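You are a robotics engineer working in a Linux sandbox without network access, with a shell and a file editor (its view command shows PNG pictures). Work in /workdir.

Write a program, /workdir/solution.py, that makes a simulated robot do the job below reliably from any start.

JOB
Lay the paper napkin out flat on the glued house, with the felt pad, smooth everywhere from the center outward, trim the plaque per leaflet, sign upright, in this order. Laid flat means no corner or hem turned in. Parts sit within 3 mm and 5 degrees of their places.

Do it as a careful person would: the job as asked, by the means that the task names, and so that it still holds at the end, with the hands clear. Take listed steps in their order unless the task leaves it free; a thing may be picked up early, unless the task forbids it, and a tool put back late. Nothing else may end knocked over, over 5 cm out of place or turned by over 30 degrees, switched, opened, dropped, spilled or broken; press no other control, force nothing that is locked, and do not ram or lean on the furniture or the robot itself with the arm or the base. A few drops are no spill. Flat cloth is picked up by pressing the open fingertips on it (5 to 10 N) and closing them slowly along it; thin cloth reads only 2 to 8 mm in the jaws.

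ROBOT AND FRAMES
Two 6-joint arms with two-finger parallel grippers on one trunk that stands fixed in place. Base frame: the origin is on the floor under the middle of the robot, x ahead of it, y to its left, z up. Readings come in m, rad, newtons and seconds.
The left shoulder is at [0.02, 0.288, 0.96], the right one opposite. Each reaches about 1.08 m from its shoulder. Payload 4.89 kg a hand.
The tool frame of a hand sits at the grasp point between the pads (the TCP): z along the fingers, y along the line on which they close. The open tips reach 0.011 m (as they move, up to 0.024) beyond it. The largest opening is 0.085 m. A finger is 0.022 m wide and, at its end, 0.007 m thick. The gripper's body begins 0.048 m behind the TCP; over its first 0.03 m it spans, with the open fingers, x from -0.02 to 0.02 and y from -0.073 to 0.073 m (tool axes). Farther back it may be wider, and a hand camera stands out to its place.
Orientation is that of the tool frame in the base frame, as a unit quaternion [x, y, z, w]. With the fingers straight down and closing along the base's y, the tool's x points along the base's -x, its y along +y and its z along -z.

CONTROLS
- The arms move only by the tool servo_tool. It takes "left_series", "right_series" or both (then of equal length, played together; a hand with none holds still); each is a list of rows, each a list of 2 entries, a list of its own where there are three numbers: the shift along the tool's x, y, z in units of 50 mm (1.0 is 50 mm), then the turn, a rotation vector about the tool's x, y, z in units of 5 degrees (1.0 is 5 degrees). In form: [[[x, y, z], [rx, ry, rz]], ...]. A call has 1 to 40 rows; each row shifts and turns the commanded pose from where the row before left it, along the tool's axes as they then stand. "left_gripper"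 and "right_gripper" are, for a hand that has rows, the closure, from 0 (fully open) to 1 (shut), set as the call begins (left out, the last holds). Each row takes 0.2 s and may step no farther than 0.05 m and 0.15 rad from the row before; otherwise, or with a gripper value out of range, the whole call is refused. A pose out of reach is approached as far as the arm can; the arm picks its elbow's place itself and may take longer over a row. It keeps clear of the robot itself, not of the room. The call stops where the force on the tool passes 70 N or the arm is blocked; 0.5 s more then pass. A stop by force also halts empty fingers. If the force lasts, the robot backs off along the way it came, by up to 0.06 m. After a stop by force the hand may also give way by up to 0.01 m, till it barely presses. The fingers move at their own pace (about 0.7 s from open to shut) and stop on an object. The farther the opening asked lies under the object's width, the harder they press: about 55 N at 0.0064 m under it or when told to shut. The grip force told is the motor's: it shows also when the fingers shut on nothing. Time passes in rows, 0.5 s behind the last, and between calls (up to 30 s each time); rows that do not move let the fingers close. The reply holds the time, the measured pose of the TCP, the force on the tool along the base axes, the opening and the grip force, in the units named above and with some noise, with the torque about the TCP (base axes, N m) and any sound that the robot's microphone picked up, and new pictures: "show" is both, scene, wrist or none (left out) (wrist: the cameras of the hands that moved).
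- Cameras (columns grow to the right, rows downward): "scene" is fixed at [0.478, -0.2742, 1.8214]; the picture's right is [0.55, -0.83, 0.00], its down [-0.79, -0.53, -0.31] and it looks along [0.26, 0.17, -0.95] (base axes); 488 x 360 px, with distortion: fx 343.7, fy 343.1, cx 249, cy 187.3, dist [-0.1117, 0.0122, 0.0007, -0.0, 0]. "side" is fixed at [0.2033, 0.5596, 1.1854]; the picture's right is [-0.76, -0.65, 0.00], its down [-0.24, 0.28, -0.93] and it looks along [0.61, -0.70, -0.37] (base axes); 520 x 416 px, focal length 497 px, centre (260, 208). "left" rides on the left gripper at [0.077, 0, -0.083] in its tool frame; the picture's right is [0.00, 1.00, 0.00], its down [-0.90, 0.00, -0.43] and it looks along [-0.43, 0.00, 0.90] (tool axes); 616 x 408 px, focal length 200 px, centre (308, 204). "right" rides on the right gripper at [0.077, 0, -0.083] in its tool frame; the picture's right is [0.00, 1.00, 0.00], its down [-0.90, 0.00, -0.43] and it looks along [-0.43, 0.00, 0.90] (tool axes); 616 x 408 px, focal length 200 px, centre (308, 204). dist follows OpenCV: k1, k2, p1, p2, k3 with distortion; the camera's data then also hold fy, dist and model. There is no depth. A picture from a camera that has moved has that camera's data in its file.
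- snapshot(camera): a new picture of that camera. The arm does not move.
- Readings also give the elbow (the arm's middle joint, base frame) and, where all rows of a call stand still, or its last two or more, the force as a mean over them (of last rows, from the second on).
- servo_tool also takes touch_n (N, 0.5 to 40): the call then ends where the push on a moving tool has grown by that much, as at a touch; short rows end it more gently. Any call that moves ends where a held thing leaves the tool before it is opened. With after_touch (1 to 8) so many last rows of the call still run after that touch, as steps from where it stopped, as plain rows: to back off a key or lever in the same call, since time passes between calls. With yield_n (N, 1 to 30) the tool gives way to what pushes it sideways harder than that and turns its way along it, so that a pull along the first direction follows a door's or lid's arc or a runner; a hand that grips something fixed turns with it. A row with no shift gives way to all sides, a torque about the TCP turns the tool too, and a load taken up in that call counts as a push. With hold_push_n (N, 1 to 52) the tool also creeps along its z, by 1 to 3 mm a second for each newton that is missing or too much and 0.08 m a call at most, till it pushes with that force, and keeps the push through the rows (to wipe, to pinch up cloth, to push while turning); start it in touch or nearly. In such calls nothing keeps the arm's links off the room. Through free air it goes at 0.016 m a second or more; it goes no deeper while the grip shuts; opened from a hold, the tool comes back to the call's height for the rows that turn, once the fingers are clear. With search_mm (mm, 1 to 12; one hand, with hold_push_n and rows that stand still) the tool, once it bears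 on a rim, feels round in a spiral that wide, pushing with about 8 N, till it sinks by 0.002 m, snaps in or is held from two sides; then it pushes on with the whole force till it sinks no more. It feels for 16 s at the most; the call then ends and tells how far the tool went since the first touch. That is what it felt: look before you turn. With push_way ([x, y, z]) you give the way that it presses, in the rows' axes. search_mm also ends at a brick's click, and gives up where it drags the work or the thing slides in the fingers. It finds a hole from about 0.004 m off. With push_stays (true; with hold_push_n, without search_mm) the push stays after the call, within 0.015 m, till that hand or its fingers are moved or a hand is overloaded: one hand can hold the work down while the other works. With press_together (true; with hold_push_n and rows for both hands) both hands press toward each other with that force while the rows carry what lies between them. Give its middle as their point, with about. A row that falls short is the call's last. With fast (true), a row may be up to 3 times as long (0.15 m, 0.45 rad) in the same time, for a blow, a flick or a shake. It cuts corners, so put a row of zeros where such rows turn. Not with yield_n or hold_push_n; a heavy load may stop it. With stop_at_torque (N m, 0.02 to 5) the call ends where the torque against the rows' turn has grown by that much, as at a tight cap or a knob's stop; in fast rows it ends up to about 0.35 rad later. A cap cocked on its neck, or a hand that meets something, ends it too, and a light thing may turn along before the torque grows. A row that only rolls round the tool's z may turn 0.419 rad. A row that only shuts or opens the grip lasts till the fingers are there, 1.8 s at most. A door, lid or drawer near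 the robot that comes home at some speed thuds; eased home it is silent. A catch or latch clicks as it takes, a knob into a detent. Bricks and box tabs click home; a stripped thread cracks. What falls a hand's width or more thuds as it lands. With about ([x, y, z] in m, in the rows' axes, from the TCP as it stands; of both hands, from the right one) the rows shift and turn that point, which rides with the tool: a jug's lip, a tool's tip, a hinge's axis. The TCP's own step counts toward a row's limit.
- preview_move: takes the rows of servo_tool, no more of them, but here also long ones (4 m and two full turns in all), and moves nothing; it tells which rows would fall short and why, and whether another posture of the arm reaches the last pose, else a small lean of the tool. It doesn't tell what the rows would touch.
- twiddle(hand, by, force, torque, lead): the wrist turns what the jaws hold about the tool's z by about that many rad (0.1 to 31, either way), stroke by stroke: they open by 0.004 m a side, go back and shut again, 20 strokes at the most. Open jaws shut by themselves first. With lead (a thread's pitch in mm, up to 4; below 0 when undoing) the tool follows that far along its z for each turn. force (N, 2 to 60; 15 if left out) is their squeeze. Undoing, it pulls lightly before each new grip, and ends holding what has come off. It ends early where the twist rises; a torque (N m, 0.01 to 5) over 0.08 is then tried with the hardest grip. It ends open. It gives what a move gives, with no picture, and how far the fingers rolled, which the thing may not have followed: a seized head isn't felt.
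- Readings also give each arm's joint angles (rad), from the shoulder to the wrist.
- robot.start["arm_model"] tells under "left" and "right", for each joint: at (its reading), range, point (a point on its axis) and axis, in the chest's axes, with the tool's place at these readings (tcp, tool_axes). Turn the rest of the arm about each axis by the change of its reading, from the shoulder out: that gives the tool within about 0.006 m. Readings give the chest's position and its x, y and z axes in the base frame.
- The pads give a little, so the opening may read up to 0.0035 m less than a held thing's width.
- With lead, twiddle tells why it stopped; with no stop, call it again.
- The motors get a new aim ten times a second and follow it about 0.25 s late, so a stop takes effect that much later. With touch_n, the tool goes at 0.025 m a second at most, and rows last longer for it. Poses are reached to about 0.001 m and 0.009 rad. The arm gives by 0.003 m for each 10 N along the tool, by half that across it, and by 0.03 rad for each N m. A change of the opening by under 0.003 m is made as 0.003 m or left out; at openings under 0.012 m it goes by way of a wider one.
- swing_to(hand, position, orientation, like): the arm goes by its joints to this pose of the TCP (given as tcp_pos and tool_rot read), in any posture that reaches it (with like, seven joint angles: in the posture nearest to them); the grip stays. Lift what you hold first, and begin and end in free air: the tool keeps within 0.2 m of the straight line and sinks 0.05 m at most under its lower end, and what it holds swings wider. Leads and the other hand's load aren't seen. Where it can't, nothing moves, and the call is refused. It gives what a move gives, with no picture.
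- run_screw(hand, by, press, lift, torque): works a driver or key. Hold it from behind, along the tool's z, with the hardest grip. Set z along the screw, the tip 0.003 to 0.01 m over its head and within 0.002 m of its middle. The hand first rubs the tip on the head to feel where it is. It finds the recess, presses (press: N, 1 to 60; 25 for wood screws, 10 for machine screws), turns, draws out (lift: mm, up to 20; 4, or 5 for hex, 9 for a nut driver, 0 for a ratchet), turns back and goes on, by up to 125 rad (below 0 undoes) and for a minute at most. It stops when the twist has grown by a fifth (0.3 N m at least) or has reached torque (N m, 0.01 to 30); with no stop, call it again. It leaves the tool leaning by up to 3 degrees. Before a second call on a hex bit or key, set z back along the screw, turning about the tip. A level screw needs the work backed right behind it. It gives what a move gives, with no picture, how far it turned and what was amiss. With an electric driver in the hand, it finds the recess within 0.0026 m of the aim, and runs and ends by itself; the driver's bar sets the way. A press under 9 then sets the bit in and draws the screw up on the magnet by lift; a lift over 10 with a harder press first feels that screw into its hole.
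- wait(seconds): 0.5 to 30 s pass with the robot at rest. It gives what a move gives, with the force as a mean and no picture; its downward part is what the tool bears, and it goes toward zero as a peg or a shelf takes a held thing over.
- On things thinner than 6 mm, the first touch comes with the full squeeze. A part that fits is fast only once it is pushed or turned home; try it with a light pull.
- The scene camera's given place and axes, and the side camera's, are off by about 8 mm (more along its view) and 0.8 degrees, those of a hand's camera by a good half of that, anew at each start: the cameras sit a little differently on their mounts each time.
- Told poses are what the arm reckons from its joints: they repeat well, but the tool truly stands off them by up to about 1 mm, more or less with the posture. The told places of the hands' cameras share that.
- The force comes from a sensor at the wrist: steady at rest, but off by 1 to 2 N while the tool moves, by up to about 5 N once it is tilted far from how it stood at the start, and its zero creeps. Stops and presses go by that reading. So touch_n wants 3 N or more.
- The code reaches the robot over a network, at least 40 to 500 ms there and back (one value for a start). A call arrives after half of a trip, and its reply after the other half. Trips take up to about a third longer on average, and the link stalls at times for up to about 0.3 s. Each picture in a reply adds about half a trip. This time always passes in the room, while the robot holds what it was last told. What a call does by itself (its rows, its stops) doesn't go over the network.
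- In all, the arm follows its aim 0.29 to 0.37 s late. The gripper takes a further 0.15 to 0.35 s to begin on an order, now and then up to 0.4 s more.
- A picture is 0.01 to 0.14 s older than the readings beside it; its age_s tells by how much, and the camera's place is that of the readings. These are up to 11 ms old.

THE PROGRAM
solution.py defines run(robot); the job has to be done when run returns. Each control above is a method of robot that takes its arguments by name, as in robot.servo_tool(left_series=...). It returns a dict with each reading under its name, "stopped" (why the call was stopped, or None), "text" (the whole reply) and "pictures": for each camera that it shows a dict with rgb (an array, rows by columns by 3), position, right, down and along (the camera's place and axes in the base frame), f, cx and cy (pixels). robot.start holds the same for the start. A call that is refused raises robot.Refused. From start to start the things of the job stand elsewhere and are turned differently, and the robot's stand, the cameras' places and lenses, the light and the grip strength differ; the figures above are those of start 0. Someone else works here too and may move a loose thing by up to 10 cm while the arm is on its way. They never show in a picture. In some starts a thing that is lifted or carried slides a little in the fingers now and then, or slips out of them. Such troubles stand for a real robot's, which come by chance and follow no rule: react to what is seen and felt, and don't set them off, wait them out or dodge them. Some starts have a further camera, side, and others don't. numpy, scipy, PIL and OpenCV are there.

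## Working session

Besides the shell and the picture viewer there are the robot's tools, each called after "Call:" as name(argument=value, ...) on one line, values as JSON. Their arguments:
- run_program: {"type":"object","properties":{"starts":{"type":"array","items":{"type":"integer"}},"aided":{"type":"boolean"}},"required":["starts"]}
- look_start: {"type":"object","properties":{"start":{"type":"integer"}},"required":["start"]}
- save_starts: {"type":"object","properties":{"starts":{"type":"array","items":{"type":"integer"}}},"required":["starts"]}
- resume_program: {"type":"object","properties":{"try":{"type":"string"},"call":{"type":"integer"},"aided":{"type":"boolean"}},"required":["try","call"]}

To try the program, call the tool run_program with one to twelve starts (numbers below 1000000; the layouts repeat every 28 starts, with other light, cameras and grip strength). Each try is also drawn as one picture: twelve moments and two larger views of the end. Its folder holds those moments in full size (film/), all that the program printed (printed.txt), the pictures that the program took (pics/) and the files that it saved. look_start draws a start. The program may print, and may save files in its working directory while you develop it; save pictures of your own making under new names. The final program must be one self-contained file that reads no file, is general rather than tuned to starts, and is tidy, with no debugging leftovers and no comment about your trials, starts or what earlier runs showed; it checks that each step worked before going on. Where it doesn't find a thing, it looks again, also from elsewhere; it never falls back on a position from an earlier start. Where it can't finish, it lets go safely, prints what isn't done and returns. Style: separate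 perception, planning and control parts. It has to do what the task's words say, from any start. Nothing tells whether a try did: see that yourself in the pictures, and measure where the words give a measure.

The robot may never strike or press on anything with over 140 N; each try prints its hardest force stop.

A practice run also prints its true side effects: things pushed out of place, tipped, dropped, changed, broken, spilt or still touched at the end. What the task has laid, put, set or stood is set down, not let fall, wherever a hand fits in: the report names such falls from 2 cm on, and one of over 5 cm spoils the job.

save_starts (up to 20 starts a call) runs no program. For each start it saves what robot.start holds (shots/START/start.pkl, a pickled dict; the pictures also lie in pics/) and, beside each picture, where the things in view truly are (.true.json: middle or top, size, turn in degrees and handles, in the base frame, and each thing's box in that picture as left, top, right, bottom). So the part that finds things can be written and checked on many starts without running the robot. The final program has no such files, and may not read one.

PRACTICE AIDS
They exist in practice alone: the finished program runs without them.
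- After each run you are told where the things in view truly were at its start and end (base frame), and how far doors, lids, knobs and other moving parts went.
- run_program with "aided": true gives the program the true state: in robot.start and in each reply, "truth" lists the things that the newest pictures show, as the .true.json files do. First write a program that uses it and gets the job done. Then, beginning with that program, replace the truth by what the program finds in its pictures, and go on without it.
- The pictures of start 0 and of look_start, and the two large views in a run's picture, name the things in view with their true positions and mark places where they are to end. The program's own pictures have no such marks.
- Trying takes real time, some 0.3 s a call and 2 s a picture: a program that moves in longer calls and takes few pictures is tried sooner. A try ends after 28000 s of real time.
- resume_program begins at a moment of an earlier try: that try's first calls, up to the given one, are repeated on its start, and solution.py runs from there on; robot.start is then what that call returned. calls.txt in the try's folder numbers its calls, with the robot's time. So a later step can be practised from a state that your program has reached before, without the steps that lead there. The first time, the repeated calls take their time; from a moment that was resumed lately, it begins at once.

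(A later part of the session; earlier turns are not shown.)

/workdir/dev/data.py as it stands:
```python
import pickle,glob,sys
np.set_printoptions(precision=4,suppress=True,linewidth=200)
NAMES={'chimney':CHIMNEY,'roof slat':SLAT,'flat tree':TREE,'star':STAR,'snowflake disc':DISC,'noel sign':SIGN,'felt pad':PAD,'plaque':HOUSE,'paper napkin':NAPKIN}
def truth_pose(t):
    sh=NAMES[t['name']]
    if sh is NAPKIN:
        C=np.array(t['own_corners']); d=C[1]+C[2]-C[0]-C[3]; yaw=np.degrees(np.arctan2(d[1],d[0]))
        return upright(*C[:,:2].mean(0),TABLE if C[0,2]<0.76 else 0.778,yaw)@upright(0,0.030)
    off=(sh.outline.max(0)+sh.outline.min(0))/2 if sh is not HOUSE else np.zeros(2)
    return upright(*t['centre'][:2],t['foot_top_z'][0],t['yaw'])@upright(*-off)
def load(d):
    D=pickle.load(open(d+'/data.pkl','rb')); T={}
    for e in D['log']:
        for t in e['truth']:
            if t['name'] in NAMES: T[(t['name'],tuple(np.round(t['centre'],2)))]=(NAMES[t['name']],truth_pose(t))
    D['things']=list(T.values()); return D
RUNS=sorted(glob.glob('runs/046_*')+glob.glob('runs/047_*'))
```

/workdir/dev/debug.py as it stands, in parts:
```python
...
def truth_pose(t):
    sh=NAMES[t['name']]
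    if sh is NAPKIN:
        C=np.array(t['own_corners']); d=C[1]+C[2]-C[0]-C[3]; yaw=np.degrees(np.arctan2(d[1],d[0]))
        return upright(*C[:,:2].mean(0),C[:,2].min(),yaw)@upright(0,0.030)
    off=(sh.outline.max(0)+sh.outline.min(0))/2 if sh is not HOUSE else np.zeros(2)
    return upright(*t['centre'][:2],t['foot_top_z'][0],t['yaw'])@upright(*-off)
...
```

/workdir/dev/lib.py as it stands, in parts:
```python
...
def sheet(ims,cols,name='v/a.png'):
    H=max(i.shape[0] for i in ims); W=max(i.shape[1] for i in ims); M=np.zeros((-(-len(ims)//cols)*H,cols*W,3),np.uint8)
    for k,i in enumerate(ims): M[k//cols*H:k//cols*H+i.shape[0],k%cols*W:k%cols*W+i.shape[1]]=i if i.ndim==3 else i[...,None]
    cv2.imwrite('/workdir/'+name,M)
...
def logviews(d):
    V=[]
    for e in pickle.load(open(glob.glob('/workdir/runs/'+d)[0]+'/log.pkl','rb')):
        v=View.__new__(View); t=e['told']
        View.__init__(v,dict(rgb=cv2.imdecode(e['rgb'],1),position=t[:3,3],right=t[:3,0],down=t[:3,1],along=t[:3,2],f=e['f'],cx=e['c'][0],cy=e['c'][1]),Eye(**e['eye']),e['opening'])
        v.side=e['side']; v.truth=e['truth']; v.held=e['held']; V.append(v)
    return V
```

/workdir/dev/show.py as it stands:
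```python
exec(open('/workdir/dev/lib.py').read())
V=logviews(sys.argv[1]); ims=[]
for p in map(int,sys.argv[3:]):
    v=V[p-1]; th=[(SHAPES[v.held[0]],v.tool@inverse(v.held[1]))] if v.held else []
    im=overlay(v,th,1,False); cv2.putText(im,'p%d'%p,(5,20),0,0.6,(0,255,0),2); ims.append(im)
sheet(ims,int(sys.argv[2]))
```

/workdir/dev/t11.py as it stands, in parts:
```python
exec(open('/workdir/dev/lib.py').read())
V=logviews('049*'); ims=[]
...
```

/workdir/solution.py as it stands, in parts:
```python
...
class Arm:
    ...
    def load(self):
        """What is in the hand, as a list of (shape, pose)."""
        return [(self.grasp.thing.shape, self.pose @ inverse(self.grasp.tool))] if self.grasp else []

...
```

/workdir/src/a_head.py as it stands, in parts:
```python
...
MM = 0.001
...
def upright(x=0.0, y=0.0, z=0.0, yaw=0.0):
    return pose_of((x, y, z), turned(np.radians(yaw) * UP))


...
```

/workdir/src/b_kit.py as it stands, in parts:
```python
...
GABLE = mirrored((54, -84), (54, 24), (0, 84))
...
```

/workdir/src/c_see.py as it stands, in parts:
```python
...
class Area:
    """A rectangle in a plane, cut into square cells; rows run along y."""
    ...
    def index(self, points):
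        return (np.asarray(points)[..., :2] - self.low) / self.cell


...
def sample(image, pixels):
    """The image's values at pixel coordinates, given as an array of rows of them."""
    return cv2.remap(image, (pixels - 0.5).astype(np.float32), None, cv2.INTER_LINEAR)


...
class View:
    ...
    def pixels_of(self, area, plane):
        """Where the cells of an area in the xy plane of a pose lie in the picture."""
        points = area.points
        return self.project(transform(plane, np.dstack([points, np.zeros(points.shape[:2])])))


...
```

```bash
cd /workdir && cut -c1-200 runs/050_start5/notes.txt | grep -v -e calib -e 'true \['; for s in 3 9; do echo == $s; cut -c1-200 runs/050_start$s/notes.txt | grep -e follow -e PRINT -e shift -e STOP -e gentle -e low -e fetch; done
```

```text
  68 p17 locate napkin [('0.83', '[1.3 0.3 0.0 yaw0.2 tiltNone]'), ('0.31', '[-80.2 0.4 0.0 yaw-179.7 tiltNone]')]
  71 p18 there napkin 0.81 (-0.1 -0.9 0.0 | 0.0 0.0 0.1) [0.5 0.5 0.0 yaw0.3 tiltNone]
  75 p19 there napkin 0.73 (-0.1 0.5 0.0 | 0.0 0.0 0.1) [1.0 0.6 0.0 yaw0.4 tiltNone]
  85 p19 pinch left 0.0018 [ 0.2 -0.2  1. ] rot0.5 F[-1.6  0.5  6.9] 
  87 p20 lifted 0.0018 nap d[-202.8  -32.3] rot-8 L[-52 -22 -12  -3] z[45 38 49 49] top85 open0.71
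  90 p21 over 0.0018 nap d[ 7.3 -9.1] rot-10 L[-52 -22 -12  -2] z[45 38 45 50] top85 open0.71
  93 p22 low 0.0018 nap d[ 7.9 -4.7] rot-6 L[-22 -12  -6   1] z[ 1 12 -2  0] top22 open0.95
 108 p23 follow left 0.63 (-0.1 0.0 0.0 | 0.0 0.0 -0.0) [1.0 0.4 0.0 yaw0.1 tilt0] nap d[ 1.6 -2.4] rot1 L[-17  -8  -2   1] z[16 18  0  0] top19 open1.0
 108 p23 PRINT 0.83 flaw 0.26 (2.0 -3.0 0.0 | 0.0 0.0 -1.0)
 111 p24 locate felt pad [('0.71', '[1.3 0.8 0.0 yaw0.3 tilt0]')]
 111 p24 fetch felt pad left Grip(x=0, y=0, yaw=0, width=28, tips=4.8, cost=0.0) lean -0 cost 0.0 
 116 p25 there felt pad 0.70 (-0.6 0.1 0.0 | 0.0 0.0 -0.8) [1.7 0.4 0.0 yaw-0.5 tilt0]
 119 p26 there felt pad 0.74 (0.3 -0.2 0.0 | 0.0 0.0 -0.3) [1.6 0.8 0.0 yaw-0.8 tilt0]
 122 p26 STOP stopped in row 5 (left hand): the held thing left the tool; the commanded pose is now the measured one
 124 p26 gentle 26.90 0.028 2.5
 124 p26 grip 0.028 2.5
 125 p27 held felt pad 0.47 0.77 (1.2 -0.1 0.0 | -0.0 0.0 -0.4) (1.1 0.1 -0.1 | -0.1 4.4 -0.5)
 130 p28 held felt pad 0.53 0.54 (-0.4 -0.0 0.0 | -0.0 -0.0 -0.4) (-1.8 -0.0 1.0 | -0.0 2.7 -0.3)
 137 p28 shift [ 0.5  0.2 -0.1] rot0.2 F[-0.2  0.8  4.4]  [-0.6  0.  -0.1] rot0.4 F[-1.3 -1.2  5.1]  2.5
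 140 p29 follow left 0.55 (-0.0 -0.3 0.0 | 0.0 0.0 -0.0) [0.7 0.4 0.0 yaw0.0 tilt0] nap d[0.6 2.3] rot2 L[-24 -11  -2  -2] z[34 33  7  4] top34 open1.0
 140 p29 PRINT 0.74 flaw 0.61 (1.0 -2.0 0.0 | 0.0 0.0 -1.0)
 142 p30 held felt pad 0.50 0.50 (0.2 0.3 0.0 | -0.0 0.0 -0.5) (-1.0 0.2 0.8 | -0.1 4.8 -0.2)
 149 p30 shift [-0.1  0.3  0.2] rot0.6 F[-0.3  0.9  4.5]  [-0.3 -0.2  0. ] rot0.5 F[0.1 1.  3.8]  2.3
 152 p31 follow left 0.55 (0.1 0.1 0.0 | 0.0 0.0 0.0) [0.8 0.3 0.0 yaw0.0 tilt0] nap d[0.8 2.3] rot2 L[-23 -12  -2  -2] z[34 32  6  4] top34 open1.0
 152 p31 PRINT 0.74 flaw 0.60 (0.7 -2.3 0.0 | 0.0 0.0 -1.0)
 154 p32 held felt pad 0.52 0.52 (-0.2 -0.2 0.0 | -0.0 0.0 0.1) (-1.7 -0.1 1.1 | -0.2 6.2 0.4)
 160 p32 shift [-0.3  0.4  0. ] rot0.4 F[-1.2  1.5  3.8]  [-1.4 -0.1  0. ] rot0.3 F[-2.   0.5  4.2]  2.6
 163 p33 follow left 0.55 (0.1 0.0 0.0 | 0.0 0.0 -0.0) [0.8 0.2 0.0 yaw0.0 tilt0] nap d[1.5 2.1] rot1 L[-23 -11  -2  -2] z[35 30  6  5] top35 open1.0
 163 p33 PRINT 0.72 flaw 0.60 (1.0 -2.0 0.0 | 0.0 0.0 -0.7)
 165 p34 held felt pad 0.52 0.51 (0.1 0.2 0.0 | -0.0 0.0 -0.1) (-0.9 0.1 0.6 | -0.1 4.9 -0.0)
 170 p34 dab [  0. -12.] [ 0.6  0.9 -0.2] rot0.6 F[-0.9  0.6  5.5]  2.3
 178 p34 dab [ 22.  -19.5] [ 0.2 -0.1 -0. ] rot0.4 F[-0.6  0.5  6.7]  2.4
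 185 p34 dab [-22.  -19.5] [ 0.8  0.1 -0.3] rot0.4 F[-0.2  3.5  7.1]  2.8
 193 p34 dab [22.  4.] [-0.1  0.1 -0.2] rot0.3 F[-0.8  1.5  7.7]  2.4
 200 p34 dab [-22.   4.] [ 1.1 -0.1 -0.5] rot0.3 F[-0.7  1.7  6.8]  2.7
 207 p34 dab [11.  16.2] [ 1.   0.1 -0.1] rot0.3 F[-1.5  1.6  6.4]  3.4
 215 p34 dab [-11.   16.3] [ 0.6 -0.1  0.1] rot0.3 F[-1.4  1.2  6.6]  2.8
 222 p34 dab [  0. -43.] [ 0.1  0.1 -0.1] rot0.4 F[1.7 0.  6.7]  2.6
 230 p34 dab [ 22. -43.] [ 0.6 -0.1 -0.2] rot0.3 F[-0.8  1.6  6.4]  3.1
 237 p34 dab [-22. -43.] [ 1.  -0.  -0.1] rot0.3 F[-1.8  1.7  8.8]  2.6
 245 p34 dab [ 0.  28.5] [ 0.2  0.2 -0.1] rot0.3 F[-2.3  1.4  7. ]  3.1
 253 p34 dab [ 38.7 -25.2] [0.1 0.2 0.3] rot0.3 F[-2.   1.   7.5]  3.1
 260 p34 dab [-38.7 -25.2] [ 0.   0.8 -0.3] rot0.5 F[-0.1  1.2  7.6]  3.1
 268 p34 dab [38.7 16.2] [ 0.1  0.3 -0. ] rot0.5 F[-0.6  1.6  6.4]  2.7
 276 p34 dab [-38.7  16.2] [ 0.3 -0.7 -0.3] rot0.3 F[-0.9  0.9  6.4]  2.9
 284 p34 dab [19.4 37.7] [ 0.7  0.5 -0.4] rot0.6 F[-1.6  0.9  7.1]  2.7
 291 p34 dab [-19.4  37.7] [ 0.7 -0.3 -0. ] rot0.6 F[-0.3  0.9  6.6]  2.6
 299 p34 dab [  0.  -66.6] [ 0.1 -0.4 -0.1] rot0.4 F[-1.4  1.2  7. ]  2.9
 306 p34 dab [ 38.7 -66.6] [ 0.5  0.1 -0.2] rot0.4 F[-1.6  1.2  7.1]  2.7
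 313 p34 dab [-38.7 -66.6] [-0.4 -0.3 -0.2] rot0.3 F[-1.5  1.7  5.4]  3.1
 320 p34 dab [ 0.  59.3] [ 0.8 -0.8 -0.3] rot0.3 F[-1.4  2.1  7.3]  2.6
 324 p35 follow left 0.60 (-0.3 -0.2 0.0 | 0.0 0.0 0.0) [0.6 0.4 0.0 yaw0.1 tilt0] nap d[ 1.4 -2.5] rot1 L[-15  -4  -2   1] z[5 2 0 8] top8 open1.0
 324 p35 PRINT 0.68 flaw 0.53 (-0.3 -2.0 0.0 | 0.0 0.0 -1.5)
 326 p36 held felt pad 0.58 0.63 (-0.2 -0.0 -0.0 | 0.0 0.0 -0.1) (-1.8 -0.1 0.9 | -0.1 4.9 0.2)
 333 p36 shift [ 0.4  0.5 -0.1] rot0.3 F[-0.8  1.4  3.9]  [-0.3  0.5 -0.1] rot0.5 F[-1.3  1.8  4. ]  2.2
 336 p37 follow left 0.61 (0.2 0.2 0.0 | 0.0 0.0 0.1) [0.8 0.2 0.0 yaw0.1 tilt0] nap d[ 1.4 -2.5] rot1 L[-15  -4  -2   1] z[5 2 0 8] top8 open1.0
 336 p37 PRINT 0.68 flaw 0.49 (-0.0 -1.7 0.0 | 0.0 0.0 -1.7)
 338 p38 held felt pad 0.56 0.64 (-0.2 -0.1 0.0 | -0.0 0.0 0.6) (-1.2 -0.2 0.6 | -0.1 2.6 0.4)
 344 p38 shift [ 0.  -0.2 -0.1] rot0.2 F[-0.3  0.5  3.1]  [ 0.1 -0.6 -0.1] rot0.2 F[-2.9  1.7  4.8]  2.3
 347 p39 follow left 0.60 (-0.0 -0.2 0.0 | 0.0 0.0 -0.1) [0.6 0.2 0.0 yaw0.0 tilt0] nap d[ 1.4 -2.5] rot1 L[-15  -4  -2   1] z[5 2 0 8] top8 open1.0
 347 p39 PRINT 0.68 flaw 0.49 (-0.0 -2.0 0.0 | 0.0 0.0 -1.5)
 349 p40 held felt pad 0.54 0.59 (-0.2 0.1 0.0 | -0.0 0.0 0.1) (-2.2 0.0 1.5 | -0.1 5.6 0.5)
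 356 p40 shift [-0.4  0.3 -0.1] rot0.1 F[0.6 1.2 3.4]  [-0.1 -0.4 -0. ] rot0.4 F[-0.8  2.5  3.7]  3.2
 359 p41 follow left 0.60 (-0.1 0.2 0.0 | 0.0 0.0 0.0) [0.8 0.3 0.0 yaw0.1 tilt0] nap d[ 1.4 -2.5] rot1 L[-15  -4  -2   1] z[5 2 0 8] top8 open1.0
 359 p41 PRINT 0.68 flaw 0.51 (-0.0 -1.7 0.0 | 0.0 0.0 -1.5)
 361 p42 held felt pad 0.51 0.53 (0.0 -0.0 0.0 | 0.0 0.0 0.1) (-1.4 0.0 1.0 | -0.1 6.2 0.4)
 373 p43 hold [0.4 0.3 0.7] rot0.2 F[-0.6  2.   4.9]  nap d[ 1.4 -2.7] rot1 L[-16  -3  -2   1] z[5 1 0 8] top8 open1.0
 384 p44 stroke [-44.   -3.5] [-0.3 -0.7  0.1] rot0.7 F[-0.1 -1.4  5.2]  3.3 [-0.9  1.7  5.2] nap d[ 1.3 -2.2] rot1 L[-15  -3  -2   1] z[5 1 1 9] top9 open1.0
 393 p45 stroke [-44. -27.] [ 1.3 -0.9 -0. ] rot0.6 F[ 1.1 -0.5  3.1]  2.6 [-0.6  1.8  6.7] nap d[ 1.1 -2.5] rot1 L[-14  -3  -3   0] z[ 4  1  1 10] top10 open1.0
 402 p46 stroke [-44.  20.] [0.6 0.1 0.1] rot0.3 F[-0.7 -1.1  3.4]  2.6 [-0.5  2.   4.6] nap d[ 1.4 -2. ] rot1 L[-14  -3  -3   0] z[4 1 2 9] top9 open1.0
 412 p47 stroke [-44.  -50.5] [ 1.1  0.  -0.2] rot0.6 F[ 1.  -0.5  3. ]  2.4 [-0.7  1.9  6.2] nap d[ 1.3 -2.5] rot2 L[-14  -4  -5  -3] z[1 1 2 9] top9 open1.0
 422 p48 stroke [-44. -74.] [ 1.4 -0.2 -0.1] rot0.2 F[2.4 0.1 3.3]  3.1 [-0.9  1.7  6.6] nap d[ 1.8 -2.9] rot3 L[-14  -4  -8  -5] z[ 2  1  2 10] top10 open1.0
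 433 p49 stroke [-29.3  36.3] [-0.5 -1.   0.1] rot0.3 F[-1.2 -0.8  3.1]  2.7 [1.5 1.7 6.4] nap d[ 1.9 -2.9] rot2 L[-14  -3  -7  -4] z[2 1 2 7] top7 open1.0
 443 p50 stroke [-14.7 -74. ] [ 1.2 -0.  -0.2] rot0.2 F[2.1 0.1 4.1]  2.5 [-0.6  2.1  4.8] nap d[ 1.6 -2.9] rot2 L[-13  -3  -7  -4] z[0 1 2 7] top7 open1.0
 453 p51 stroke [-14.7  52.7] [-1.2 -0.3 -0.2] rot0.3 F[-1.3  1.   3. ]  2.5 [-0.5  1.8  7. ] nap d[ 1.5 -3.2] rot2 L[-13  -5 -12  -4] z[0 1 1 7] top7 open1.0
 464 p52 stroke [-8. 69.] [-0.2 -0.3 -0.2] rot0.3 F[-2.2  0.9  4.2]  3.3 [0.6 1.6 5.9] nap d[ 1.2 -2.7] rot2 L[-13  -5 -12  -4] z[0 1 1 7] top7 open1.0
 478 p53 held felt pad 0.55 0.91 (0.2 -0.3 -0.0 | -0.0 0.0 0.1) (-0.7 -0.2 0.4 | -0.0 6.4 0.3)
 487 p54 follow left 0.69 (-0.0 0.7 0.0 | 0.0 0.0 0.1) [1.5 0.3 0.0 yaw0.1 tilt0] nap d[ 1.1 -3. ] rot2 L[-13  -6 -13  -4] z[0 3 1 7] top7 open1.0
 487 p54 PRINT 0.68 flaw 0.44 (0.0 -1.0 0.0 | 0.0 0.0 -1.2)
 496 p55 locate felt pad [('0.92', '[0.7 -1.1 0.0 yaw0.4 tilt0]')]
 496 p55 fetch felt pad right Grip(x=0, y=0, yaw=0, width=28, tips=4.8, cost=0.0) lean -0 cost 0.0 
 498 p56 there felt pad 0.90 (-0.7 -0.2 0.0 | 0.0 0.0 -0.0) [0.0 -1.2 0.0 yaw0.4 tilt0]
 502 p57 there felt pad 0.86 (0.3 0.0 0.0 | 0.0 0.0 0.2) [0.3 -1.2 0.0 yaw0.6 tilt0]
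 505 p57 gentle 26.90 0.028 2.0
 505 p57 grip 0.028 2.0
 506 p58 held felt pad 0.78 0.89 (0.5 -0.8 -0.1 | -0.0 0.0 0.2) (-0.7 -0.8 -0.2 | 0.0 5.8 0.6)
 509 p59 held felt pad 0.85 0.94 (-0.0 0.1 -0.1 | -0.0 0.0 -0.3) (-1.4 0.0 0.0 | -0.1 6.5 0.0)
 522 p60 hold [0.8 0.1 1. ] rot0.3 F[ 0.3 -1.1  5.3]  nap d[ 0.8 -2.7] rot2 L[-13  -6 -11  -3] z[0 3 1 0] top5 open1.0
 531 p61 stroke [44.  -3.5] [ 0.1  0.7 -0.7] rot0.7 F[-0.1  2.8  3.9]  1.5 [ 0.4 -1.4  5.7] nap d[ 1.1 -2.7] rot1 L[-13  -5 -11  -2] z[0 3 0 0] top5 open0.99
 540 p62 stroke [ 44. -27.] [-0.1  0.4 -0.8] rot0.4 F[0.8 1.5 3.3]  2.0 [ 1.8 -2.2  5.3] nap d[ 1.  -2.7] rot2 L[-14  -6 -11  -3] z[0 5 2 0] top5 open0.99
 550 p63 stroke [44. 20.] [-0.8  0.2 -0.7] rot0.5 F[0.5 1.7 3.3]  1.8 [ 0.  -1.6  6.8] nap d[ 0.7 -2.5] rot1 L[-13  -6 -12  -2] z[0 5 6 0] top6 open0.99
 559 p64 stroke [ 44.  -50.5] [ 0.1  1.1 -0.7] rot0.4 F[1.4 1.5 3.4]  2.0 [-0.2 -1.7  5.7] nap d[ 0.9 -2.5] rot1 L[-13  -6 -11  -2] z[0 5 2 0] top5 open0.99
 570 p65 stroke [ 44. -74.] [ 1.7  1.3 -0.8] rot0.3 F[1.7 1.5 3.6]  2.3 [-0.2 -1.9  5.3] nap d[ 1.  -2.7] rot2 L[-14  -6 -11  -3] z[0 4 2 0] top4 open0.99
 579 p66 stroke [29.3 36.3] [-0.5 -0.  -0.6] rot0.4 F[-1.3  1.5  4.2]  1.9 [ 0.2 -1.7  5.4] nap d[ 0.9 -2.5] rot1 L[-13  -6 -11  -2] z[0 4 2 0] top4 open0.99
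 589 p67 stroke [ 14.7 -74. ] [ 2.1 -0.1 -0.7] rot0.7 F[1.7 0.2 3.2]  2.0 [-0.5 -1.6  5.2] nap d[ 0.9 -2.5] rot1 L[-13  -6 -11  -2] z[0 6 3 0] top6 open0.99
 600 p68 stroke [14.7 52.7] [-1.1  0.4 -0.7] rot0.2 F[-1.8  0.   3.1]  1.7 [ 1.  -0.6  6.5] nap d[ 0.5 -2.7] rot2 L[-13  -6 -12  -3] z[0 5 7 0] top7 open0.99
 612 p69 stroke [ 8. 69.] [-0.2  1.3 -0.7] rot0.6 F[-2.1  0.3  3.7]  2.2 [ 0.6 -1.6  7.2] nap d[ 0.7 -2.5] rot1 L[-13  -6 -12  -2] z[0 6 5 0] top6 open0.99
 625 p70 held felt pad 0.81 0.90 (0.1 -0.3 -0.1 | 0.0 0.0 0.2) (-1.5 -0.3 0.1 | -0.0 6.2 0.3)
 640 p71 locate felt pad [('0.99', '[1.3 0.4 0.0 yaw0.1 tilt0]')]
 640 p71 fetch felt pad left Grip(x=0, y=0, yaw=0, width=28, tips=4.8, cost=0.0) lean -0 cost 0.0 
 641 p72 there felt pad 0.93 (-0.9 0.1 0.0 | 0.0 0.0 0.2) [0.5 0.6 0.0 yaw0.3 tilt0]
 645 p73 there felt pad 0.84 (0.6 -0.1 0.0 | 0.0 0.0 -0.0) [1.0 0.4 0.0 yaw0.3 tilt0]
 648 p73 STOP stopped in row 5 (left hand): the held thing left the tool; the commanded pose is now the measured one
 649 p73 gentle 26.90 0.028 3.9
 649 p73 grip 0.028 3.9
 651 p74 held felt pad 0.83 0.93 (0.1 0.3 -0.1 | 0.0 0.0 -0.2) (-1.1 -0.1 0.1 | 0.1 5.5 -0.0)
 656 p75 held felt pad 0.45 0.74 (-0.2 -0.7 -0.0 | -0.0 0.0 -0.6) (0.9 -0.3 -1.0 | -0.1 1.0 -0.3)
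 668 p76 follow left 0.68 (-0.1 -0.0 0.0 | 0.0 0.0 -0.1) [1.5 0.3 0.0 yaw0.1 tilt0] nap d[ 0.8 -2.7] rot2 L[-13  -6 -13  -3] z[0 5 5 6] top6 open0.99
 668 p76 PRINT 0.68 flaw 0.40 (0.7 -1.0 0.0 | 0.0 0.0 -1.2)
== 3
 119 p22 low 0.0015 nap d[-6.4 -7.5] rot8 L[-29   0  -5   1] z[-3  3  0 -2] top21 open1.0
 132 p23 follow left 0.63 (-0.1 0.3 0.0 | 0.0 0.0 -0.0) [1.3 0.6 0.0 yaw0.4 tilt0] nap d[-2.2 -4.8] rot4 L[-15  -3  -1   1] z[ 5 20  0  0] top20 open1.0
 132 p23 PRINT 0.79 flaw 0.39 (-0.7 -5.7 0.0 | 0.0 0.0 1.2)
 136 p24 fetch felt pad left Grip(x=0, y=0, yaw=0, width=28, tips=4.8, cost=0.0) lean -0 cost 0.5 
 146 p26 gentle 26.90 0.0279 3.1
 164 p28 shift [ 0.3 -0.3 -0.4] rot0.2 F[-0.4 -0.3  3.6]  [-0.5 -0.7 -1. ] rot0.3 F[-2.1  0.7  4.4]  2.4
 167 p29 follow left 0.53 (0.3 -0.3 0.0 | 0.0 0.0 0.0) [1.0 0.2 0.0 yaw0.4 tilt0] nap d[-2.7 -2.3] rot5 L[-18  -6  -3  -1] z[14 27 10  6] top27 open1.0
 167 p29 PRINT 0.82 flaw 0.40 (0.5 -3.3 0.0 | 0.0 0.0 1.7)
 179 p30 shift [-0.   0.1 -0.9] rot0.1 F[-1.   1.2  4.7]  [-0.  -0.1 -1. ] rot0.2 F[-1.6 -0.2  4.5]  2.8
 182 p31 follow left 0.57 (0.2 -0.2 0.0 | 0.0 0.0 -0.0) [0.8 0.1 0.0 yaw0.4 tilt0] nap d[-2.6 -1.3] rot3 L[-19  -9  -7  -3] z[11 28 15 12] top28 open0.98
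 182 p31 PRINT 0.84 flaw 0.18 (-0.3 -2.0 0.0 | 0.0 0.0 0.5)
 193 p32 shift [ 0.2 -0.1 -0.9] rot0.2 F[-1.1  0.8  3.9]  [ 0.1 -0.5 -0.8] rot0.2 F[-0.6  0.3  3.9]  2.8
 197 p33 follow left 0.58 (-0.4 0.3 0.0 | 0.0 0.0 0.0) [1.1 0.4 0.0 yaw0.4 tilt0] nap d[-2.6 -1. ] rot2 L[-19 -10  -7  -3] z[11 28 16 12] top28 open0.97
 197 p33 PRINT 0.84 flaw 0.19 (0.0 -1.0 0.0 | 0.0 0.0 -0.2)
 384 p35 follow left 0.66 (0.1 0.2 0.0 | 0.0 0.0 -0.0) [1.2 0.3 0.0 yaw0.3 tilt0] nap d[ 0.2 -3.3] rot-0 L[-15 -11  -6   0] z[4 4 1 2] top4 open1.0
 384 p35 PRINT 0.73 flaw 0.43 (0.0 -0.0 0.0 | 0.0 0.0 -1.2)
 533 p48 follow left 0.69 (-0.1 -0.0 0.0 | 0.0 0.0 0.0) [1.2 0.4 0.0 yaw0.4 tilt0] nap d[ 1.  -3.3] rot-0 L[-16 -11 -10  -4] z[5 4 2 5] top6 open0.99
 533 p48 PRINT 0.61 flaw 0.41 (1.0 -0.0 0.0 | 0.0 0.0 -1.2)
 543 p49 fetch felt pad right Grip(x=0, y=0, yaw=0, width=28, tips=4.8, cost=0.0) lean -0 cost 0.0 
 554 p51 gentle 26.90 0.0279 2.2
 720 p65 fetch felt pad left Grip(x=0, y=0, yaw=0, width=28, tips=4.8, cost=0.0) lean -0 cost 0.5 
 730 p67 gentle 26.90 0.0279 1.8
 750 p70 follow left 0.70 (-0.2 -0.2 0.0 | 0.0 0.0 0.0) [1.0 0.5 0.0 yaw0.4 tilt0] nap d[-0.1 -2.3] rot1 L[-15  -8 -12  -5] z[7 7 9 5] top9 open0.96
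 750 p70 PRINT 0.66 flaw 0.37 (-0.0 -0.7 0.0 | 0.0 0.0 -0.2)
== 9
 107 p22 low 0.0016 nap d[-16.4 -16.1] rot20 L[-40   1  -9 -15] z[ 3  3  0 -4] top26 open0.87
 119 p23 follow left 0.69 (-0.3 0.2 0.0 | 0.0 0.0 -0.0) [1.4 -0.6 0.0 yaw-0.6 tilt0] nap d[-12.7 -15.3] rot15 L[-34   0  -5  -8] z[ 6  2  0 -3] top21 open0.93
 119 p23 PRINT 0.61 flaw 0.52 (-17.8 -13.3 0.0 | 0.0 0.0 10.5)
 122 p24 fetch felt pad left Grip(x=0, y=0, yaw=0, width=28, tips=4.8, cost=0.0) lean 16 cost 1.7 
 133 p26 gentle 26.90 0.0281 3.2
 150 p28 shift [-0.1  0.4 -1.3] rot0.3 F[0.5 2.  3.7]  [ 0.1  0.  -1.5] rot0.3 F[-0.3  0.5  3.1]  21.6
 153 p29 follow left 0.68 (0.0 -0.3 0.0 | 0.0 0.0 0.0) [1.4 -0.4 0.0 yaw-0.6 tilt0] nap d[-15.   42.1] rot22 L[-37 -57  -7 -21] z[17 12  7  6] top17 open0.7
 153 p29 PRINT 0.48 flaw 0.64 (-18.0 27.8 0.0 | 0.0 0.0 5.0)
 170 p30 shift [ 1.3 -1.1 -1.3] rot0.3 F[ 0.4 -2.   3.7]  [ 1.1 -0.7 -1.7] rot0.5 F[ 1.5 -2.2  2.7]  21.7
 174 p31 follow left 0.72 (0.4 0.2 0.0 | 0.0 0.0 0.0) [1.0 -0.6 0.0 yaw-0.5 tilt0] nap d[ 42.2 -65.3] rot12 L[-46 -69 -16 -47] z[16 -3  8  4] top16 open0.49
 174 p31 PRINT 0.31 flaw 0.73 (17.7 -2.7 0.0 | 0.0 0.0 17.8)
 189 p32 shift [ 0.7  0.9 -1.8] rot0.3 F[3.2 1.  4.4]  [-1.2 -0.6 -1.7] rot0.2 F[-1.5  0.4  4.6]  22.0
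 192 p33 follow left 0.71 (-0.0 -0.0 0.0 | 0.0 0.0 0.0) [1.1 -0.5 0.0 yaw-0.5 tilt0] nap d[ 45.9 -66.7] rot3 L[-46 -70 -16 -46] z[15 -7  6  4] top15 open0.47
 192 p33 PRINT 0.30 flaw 0.70 (-13.0 -7.1 0.0 | 0.0 0.0 9.3)
 356 p35 follow left 0.78 (0.2 -0.1 0.0 | 0.0 0.0 -0.0) [0.9 -0.5 0.0 yaw-0.5 tilt0] nap d[ 71.7 -62. ] rot21 L[-49 -70 -42 -53] z[-8 -4  3  1] top3 open0.39
 356 p35 PRINT 0.22 flaw 0.93 (16.6 0.4 0.0 | 0.0 0.0 -21.0)
 368 p36 shift [-0.5  0.3 -1.5] rot0.2 F[ 0.4 -0.2  2.7]  [-0.5 -0.4 -1.7] rot0.4 F[-1.2  0.9  4.6]  22.0
 372 p37 follow left 0.77 (-0.4 0.0 0.0 | 0.0 0.0 0.0) [1.3 -0.5 0.0 yaw-0.5 tilt0] nap d[ 71.7 -62. ] rot21 L[-49 -70 -42 -53] z[-8 -4  3  1] top3 open0.39
 372 p37 PRINT 0.22 flaw 0.72 (-13.7 -11.0 0.0 | 0.0 0.0 -1.5)
 385 p38 shift [-0.5 -0.1 -1.4] rot0.2 F[-0.6  0.3  3.3]  [-0.3  0.9 -1.5] rot0.6 F[3.3 0.  4.2]  21.8
 389 p39 follow left 0.77 (0.1 0.2 0.0 | 0.0 0.0 0.0) [1.2 -0.7 0.0 yaw-0.5 tilt0] nap d[ 71.7 -62. ] rot21 L[-49 -70 -42 -53] z[-8 -4  3  1] top3 open0.39
 389 p39 PRINT 0.22 flaw 0.93 (16.2 0.2 0.0 | 0.0 0.0 -20.0)
 401 p40 shift [-0.7  0.4 -1.4] rot0.4 F[0.  0.4 4.1]  [-0.8 -0.1 -1.5] rot0.4 F[-0.6 -0.1  3.3]  20.7
 405 p41 follow left 0.77 (0.2 -0.3 0.0 | 0.0 0.0 -0.0) [1.0 -0.3 0.0 yaw-0.5 tilt0] nap d[ 71.7 -62. ] rot21 L[-49 -70 -42 -53] z[-8 -4  3  1] top3 open0.39
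 405 p41 PRINT 0.23 flaw 0.93 (16.4 0.8 0.0 | 0.0 0.0 -21.0)
 556 p55 follow left 0.80 (-0.3 0.2 0.0 | 0.0 0.0 -0.0) [1.2 -0.6 0.0 yaw-0.6 tilt0] nap d[ 77.5 -74.8] rot33 L[-46 -70 -40 -54] z[-10  -4   0   0] top2 open0.38
 556 p55 PRINT 0.26 flaw 0.75 (17.7 -12.3 0.0 | 0.0 0.0 -1.0)
 565 p56 fetch felt pad right Grip(x=0, y=0, yaw=0, width=28, tips=4.8, cost=0.0) lean -16 cost 1.3 
 574 p58 gentle 26.90 0.0281 2.5
 721 p72 fetch felt pad left Grip(x=0, y=0, yaw=0, width=28, tips=4.8, cost=0.0) lean -0 cost 0.0 
 729 p74 gentle 26.90 0.0281 2.6
 745 p77 follow left 0.80 (-0.0 -0.2 0.0 | 0.0 0.0 0.0) [1.3 -0.3 0.0 yaw-0.6 tilt0] nap d[ 77.5 -74.8] rot33 L[-46 -70 -40 -54] z[-10  -4   0   0] top2 open0.38
 745 p77 PRINT 0.26 flaw 0.78 (17.3 -12.3 0.0 | 0.0 0.0 -0.8)
```

```bash
cd /workdir && cat > dev/nap.py <<'EOF'
exec(open('/workdir/dev/lib.py').read())
# nap.py cols RUN:p,p,p RUN:p ... : the house top seen from above
area=Area((-.075,-.1),(.075,.1),0.5*MM); ims=[]
for a in sys.argv[2:]:
    r,ps=a.split(':'); V=logviews(r)
    for p in map(int,ps.split(',')):
        v=V[p-1 if p>0 else p]; T=[truth_pose(t) for t in v.truth if t['name']=='plaque'][0]
        im=sample(v.rgb,v.pixels_of(area,T@upright(z=.0385)))[...,::-1].astype(np.uint8).copy()
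        cv2.polylines(im,[np.int32(area.index(GABLE))],True,(255,0,255),1); im=im[::-1].copy()
        cv2.putText(im,'%s p%d'%(r,p),(3,14),0,0.45,(0,255,0),1); ims.append(im)
sheet(ims,int(sys.argv[1]))
EOF
python3 dev/nap.py 5 '050*5:23,29,35,54,76' '050*3:23,29,35,48,70'
```

```text
(no output)
```

View /workdir/v/a.png

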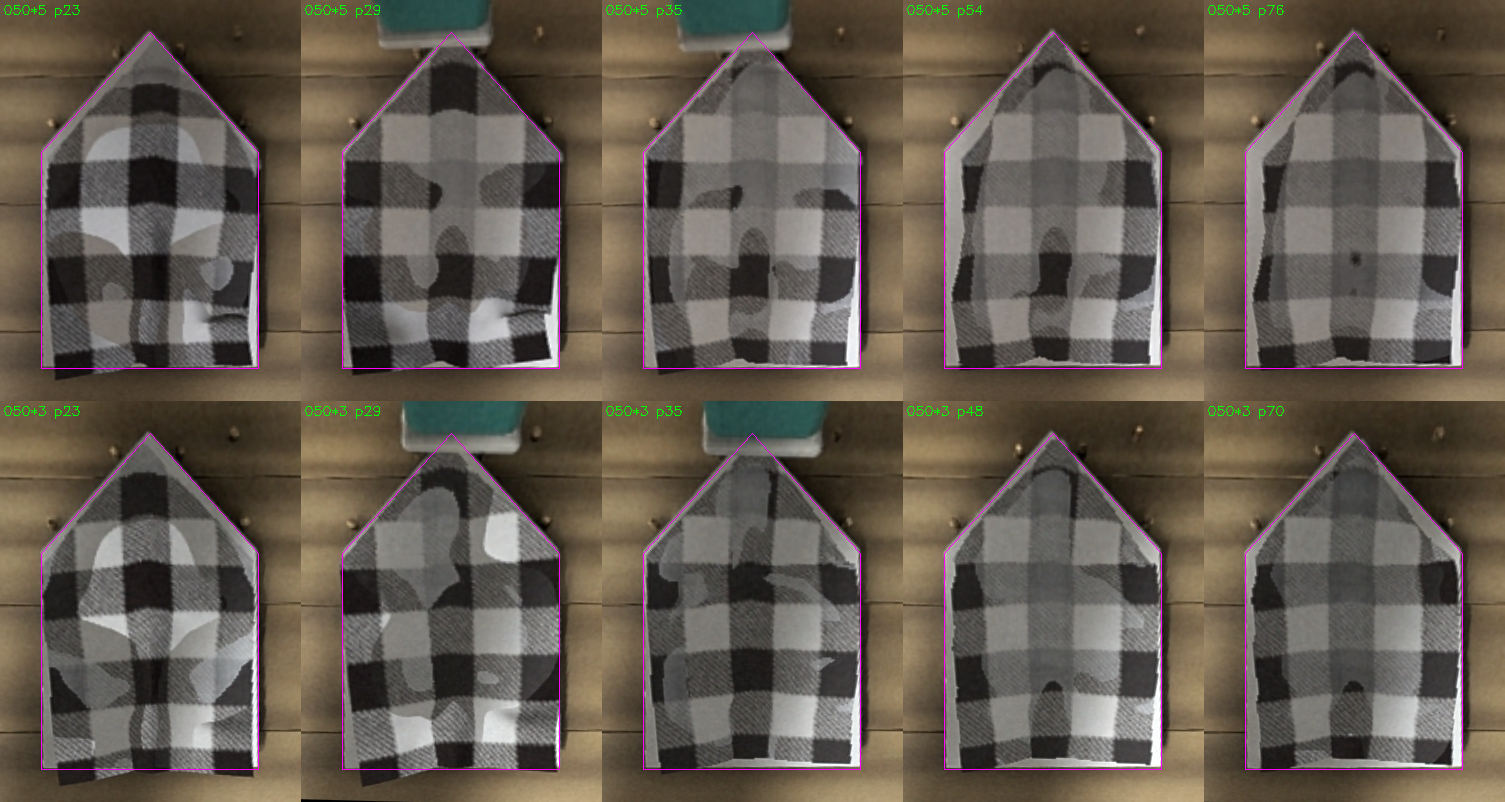

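```bash
cd /workdir && ls runs/050_start5/film runs/050_start5/pics | head -30; python3 dev/show.py '050*5' 2 43 52 60 69
```

```text
runs/050_start5/film:
00_0s.png
01_27s.png
02_65s.png
03_102s.png
04_130s.png
05_163s.png
06_205s.png
07_257s.png
08_317s.png
09_436s.png
10_548s.png
11_673s.png

runs/050_start5/pics:
000_left.json
000_left.png
000_right.json
000_right.png
000_scene.json
000_scene.png
000_side.json
000_side.png
002_left.json
002_left.png
004_right.json
004_right.png
007_right.json
007_right.png
009_right.json
```

View /workdir/v/a.png

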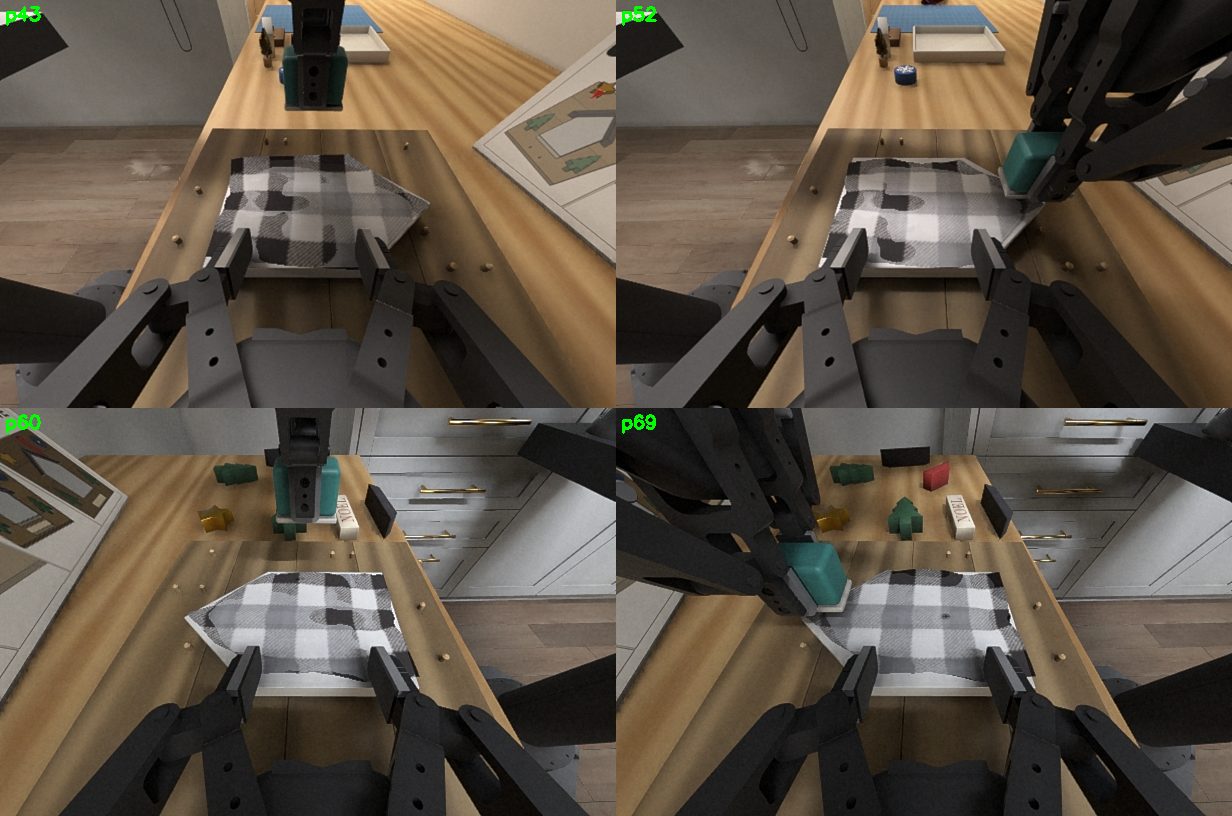

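```bash
cd /workdir && for s in 3 9; do cut -c1-200 runs/050_start$s/notes.txt | grep -e pinch -e lifted -e over -e 'there nap' -e 'locate nap'; done; grep -l -i -e 'pinch' runs/0[0-4]*/solution.py | tr '\n' ' '; ls exp; python3 dev/show.py '050*9' 2 19 20 21 22
```

```text
  81 p17 locate napkin [('0.84', '[0.7 0.3 0.0 yaw0.3 tiltNone]'), ('0.33', '[-75.5 0.3 0.0 yaw-179.8 tiltNone]')]
  84 p18 there napkin 0.83 (0.1 0.2 0.0 | 0.0 0.0 0.1) [1.0 0.2 0.0 yaw0.5 tiltNone]
  88 p19 there napkin 0.82 (-0.0 -0.2 0.0 | 0.0 0.0 -0.1) [0.8 0.3 0.0 yaw0.4 tiltNone]
 107 p19 pinch left 0.0015 [ 1.  -0.2  0.9] rot0.2 F[-0.7  0.9  4.9] 
 109 p20 lifted 0.0015 nap d[-213.8  -34.2] rot6 L[-40  -5  -2  -6] z[49 55 53 51] top85 open0.84
 113 p21 over 0.0015 nap d[-6.6 -9. ] rot8 L[-39  -6  -4  -7] z[49 56 52 51] top85 open0.86
  71 p17 locate napkin [('0.84', '[1.2 -0.4 0.0 yaw0.2 tiltNone]'), ('0.34', '[-76.9 -0.2 0.0 yaw-179.8 tiltNone]')]
  73 p18 there napkin 0.81 (0.4 -0.1 0.0 | 0.0 0.0 -0.1) [1.1 -0.8 0.0 yaw0.1 tiltNone]
  75 p19 there napkin 0.80 (-0.4 -0.4 0.0 | 0.0 0.0 0.2) [0.7 -0.4 0.0 yaw0.2 tiltNone]
  96 p19 pinch left 0.0016 [0.7 0.7 1. ] rot0.5 F[ 1.6 -0.4  4.1] 
  98 p20 lifted 0.0016 nap d[ 127.  -216.9] rot97 L[-35  -9 -14  -7] z[53 52 46 43] top85 open0.77
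 102 p21 over 0.0016 nap d[ -1.  -10.9] rot5 L[-35  -9 -17 -13] z[50 63 41 33] top84 open0.74
runs/007_start0/solution.py runs/008_start0/solution.py runs/009_start0/solution.py runs/010_start0/solution.py runs/011_start12/solution.py runs/011_start3/solution.py runs/011_start4/solution.py runs/011_start5/solution.py runs/011_start6/solution.py runs/011_start8/solution.py runs/012_start1/solution.py runs/012_start3/solution.py runs/012_start4/solution.py runs/012_start5/solution.py runs/012_start6/solution.py runs/012_start8/solution.py runs/013_start1/solution.py runs/013_start3/solution.py runs/013_start4/solution.py runs/013_start5/solution.py runs/013_start6/solution.py runs/013_start8/solution.py runs/014_start3/solution.py runs/014_start5/solution.py runs/014_start8/solution.py runs/015_start8/solution.py runs/016_start8/solution.py runs/017_start8/solution.py runs/018_start1/solution.py runs/018_start4/solution.py runs/018_start5/solution.py runs/019_start8/solution.py runs/020_start8/solution.py runs/021_start8/solution.py runs/022_start8/solution.py runs/023_start8/solution.py runs/024_start8/solution.py runs/025_start1/solution.py runs/025_start4/solution.py runs/025_start5/solution.py runs/026_start1/solution.py runs/026_start4/solution.py runs/026_start5/solution.py runs/027_start8/solution.py runs/028_start8/solution.py runs/029_start8/solution.py runs/030_start8/solution.py runs/031_start8/solution.py runs/032_start1/solution.py runs/032_start12/solution.py runs/032_start4/solution.py runs/032_start5/solution.py runs/032_start6/solution.py runs/032_start8/solution.py runs/033_start1/solution.py runs/033_start12/solution.py runs/033_start29/solution.py runs/033_start3/solution.py runs/033_start31/solution.py runs/033_start32/solution.py runs/033_start33/solution.py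 runs/033_start34/solution.py runs/033_start4/solution.py runs/033_start5/solution.py runs/033_start6/solution.py runs/033_start8/solution.py runs/034_start1/solution.py runs/034_start12/solution.py runs/034_start3/solution.py runs/034_start4/solution.py runs/034_start5/solution.py runs/034_start6/solution.py runs/034_start8/solution.py runs/035_start6/solution.py runs/036_start6/solution.py runs/037_start6/solution.py runs/038_start6/solution.py runs/039_start6/solution.py runs/040_start6/solution.py runs/041_start6/solution.py runs/042_start6/solution.py runs/043_start1/solution.py runs/043_start4/solution.py runs/043_start5/solution.py runs/043_start8/solution.py runs/044_start5/solution.py runs/045_start5/solution.py runs/049_start5/solution.py base.py
e1.py
e10.py
e11.py
e12.py
e13.py
e14.py
e15.py
e16.py
e17.py
e18.py
e19.py
e2.py
e20.py
e21.py
e22.py
e23.py
e24.py
e25.py
e26.py
e27.py
e28.py
e29.py
e3.py
e30.py
e31.py
e32.py
e33.py
e4.py
e5.py
e6.py
e7.py
e8.py
e9.py
```

View /workdir/v/a.png

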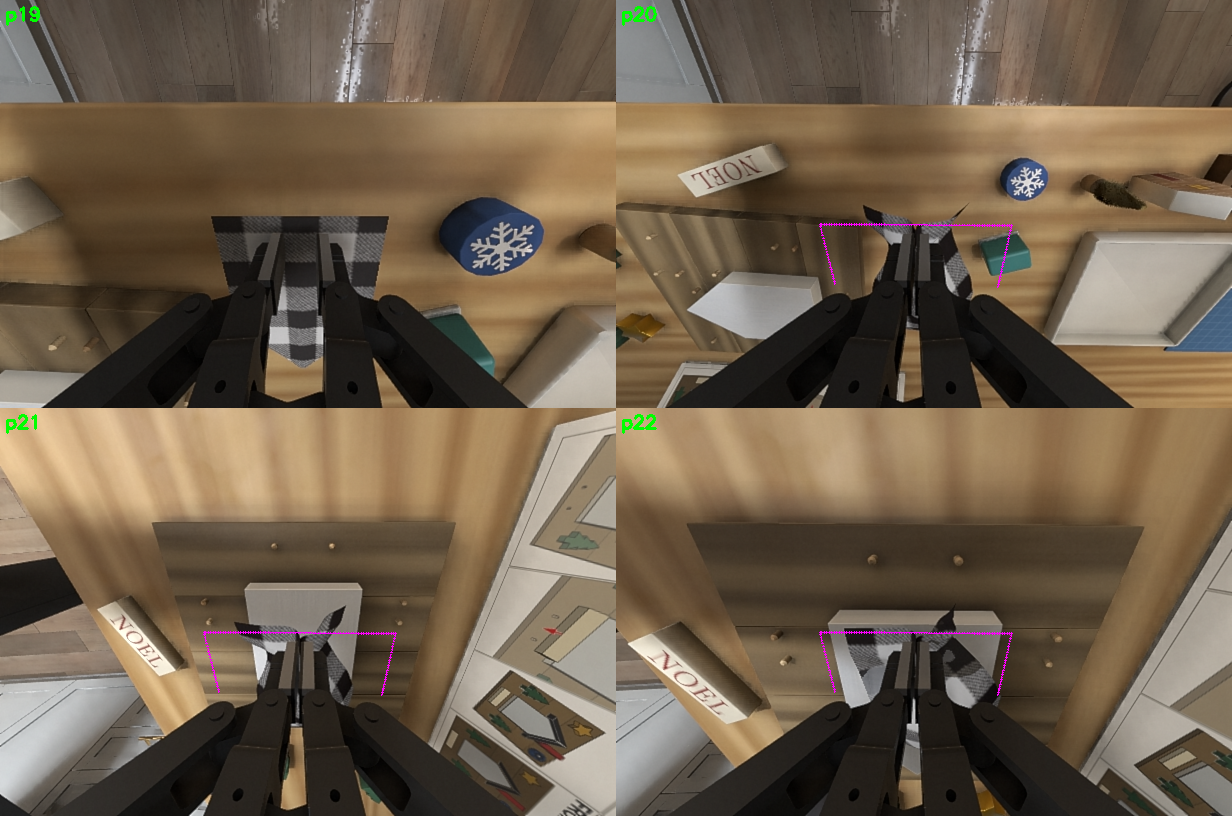

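```bash
cd /workdir && python3 - <<'EOF'
import pickle
for s in (5,3,9):
    L=pickle.load(open('/workdir/runs/050_start%d/log.pkl'%s,'rb'))
    for p in (20,21,22): print(s,p,[{k:v for k,v in t.items() if k not in('name','own_corners')} for t in L[p-1]['truth'] if t['name']=='paper napkin'])
EOF
diff <(cat exp/base.py) runs/034_start1/solution.py | grep '^>' | cut -c3-220 | head -70; for d in runs/034_*; do echo $d; grep -i -e laid -e release -e lay $d/printed.txt | head -3 | cut -c1-200; done
```

```text
5 20 [{'centre': [0.726, 0.221, 0.837], 'corners': [[0.664, 0.199, 0.816], [0.808, 0.196, 0.805], [0.769, 0.261, 0.827], [0.664, 0.255, 0.823]], 'top_z': 0.863, 'lies_open': 0.71}]
5 21 [{'centre': [0.742, 0.01, 0.836], 'corners': [[0.679, -0.009, 0.816], [0.823, -0.017, 0.805], [0.787, 0.049, 0.828], [0.681, 0.047, 0.823]], 'top_z': 0.863, 'lies_open': 0.71}]
5 22 [{'centre': [0.744, 0.007, 0.785], 'corners': [[0.841, -0.012, 0.776], [0.825, 0.009, 0.779], [0.682, 0.059, 0.779], [0.678, -0.026, 0.79]], 'top_z': 0.8, 'lies_open': 0.95}]
3 20 [{'centre': [0.724, 0.227, 0.838], 'corners': [[0.663, 0.183, 0.833], [0.784, 0.197, 0.826], [0.773, 0.268, 0.821], [0.656, 0.25, 0.827]], 'top_z': 0.863, 'lies_open': 0.84}]
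3 21 [{'centre': [0.753, 0.02, 0.838], 'corners': [[0.694, -0.027, 0.834], [0.814, -0.008, 0.825], [0.801, 0.062, 0.821], [0.684, 0.041, 0.827]], 'top_z': 0.863, 'lies_open': 0.86}]
3 22 [{'centre': [0.755, 0.018, 0.784], 'corners': [[0.693, -0.032, 0.781], [0.854, 0.033, 0.778], [0.854, 0.033, 0.778], [0.68, 0.046, 0.775]], 'top_z': 0.799, 'lies_open': 1.0}]
9 20 [{'centre': [0.727, 0.224, 0.836], 'corners': [[0.664, 0.184, 0.83], [0.822, 0.228, 0.816], [0.804, 0.246, 0.825], [0.66, 0.257, 0.831]], 'top_z': 0.863, 'lies_open': 0.77}]
9 21 [{'centre': [0.856, 0.024, 0.833], 'corners': [[0.84, -0.052, 0.817], [0.875, -0.051, 0.815], [0.89, 0.087, 0.828], [0.818, 0.087, 0.841]], 'top_z': 0.862, 'lies_open': 0.74}]
9 22 [{'centre': [0.865, 0.027, 0.785], 'corners': [[0.827, -0.023, 0.778], [0.894, -0.064, 0.772], [0.884, 0.097, 0.781], [0.817, 0.085, 0.781]], 'top_z': 0.804, 'lies_open': 0.87}]
V={1:dict(v=-86),3:dict(v=-80),4:dict(v=-76),5:dict(v=-72),6:dict(v=-66),8:dict(v=-76,w=16),12:dict(v=-76,w=23)}
def pick2(b,h,N0,u=0,v=-8,w=19,wc=0,N=5,n=3,yaw=0):
    b.go(h,[([x,y,0.88],down(yaw))],step=0.02)
def run(robot):
    b=Bot(robot); h='left'; k=which(robot); PL,A,N=frames(robot)
    watcher(b,PL)
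    u,v,g0=pick2(b,h,N,**V[k]); print(V[k],b.last[h+'_width'])
    b.go(h,[([X,Y,0.88],R)],step=0.02); brief(b.snap('right'),PL,A,'over')
    b.go(h,[([X,Y,0.812],R)],step=0.01); brief(b.snap('right'),PL,A,'low')
    b.go(h,[([X,Y,0.79],R)],step=0.002,touch_n=3)
runs/034_start1
runs/034_start12
runs/034_start3
runs/034_start4
runs/034_start5
runs/034_start6
runs/034_start8
```

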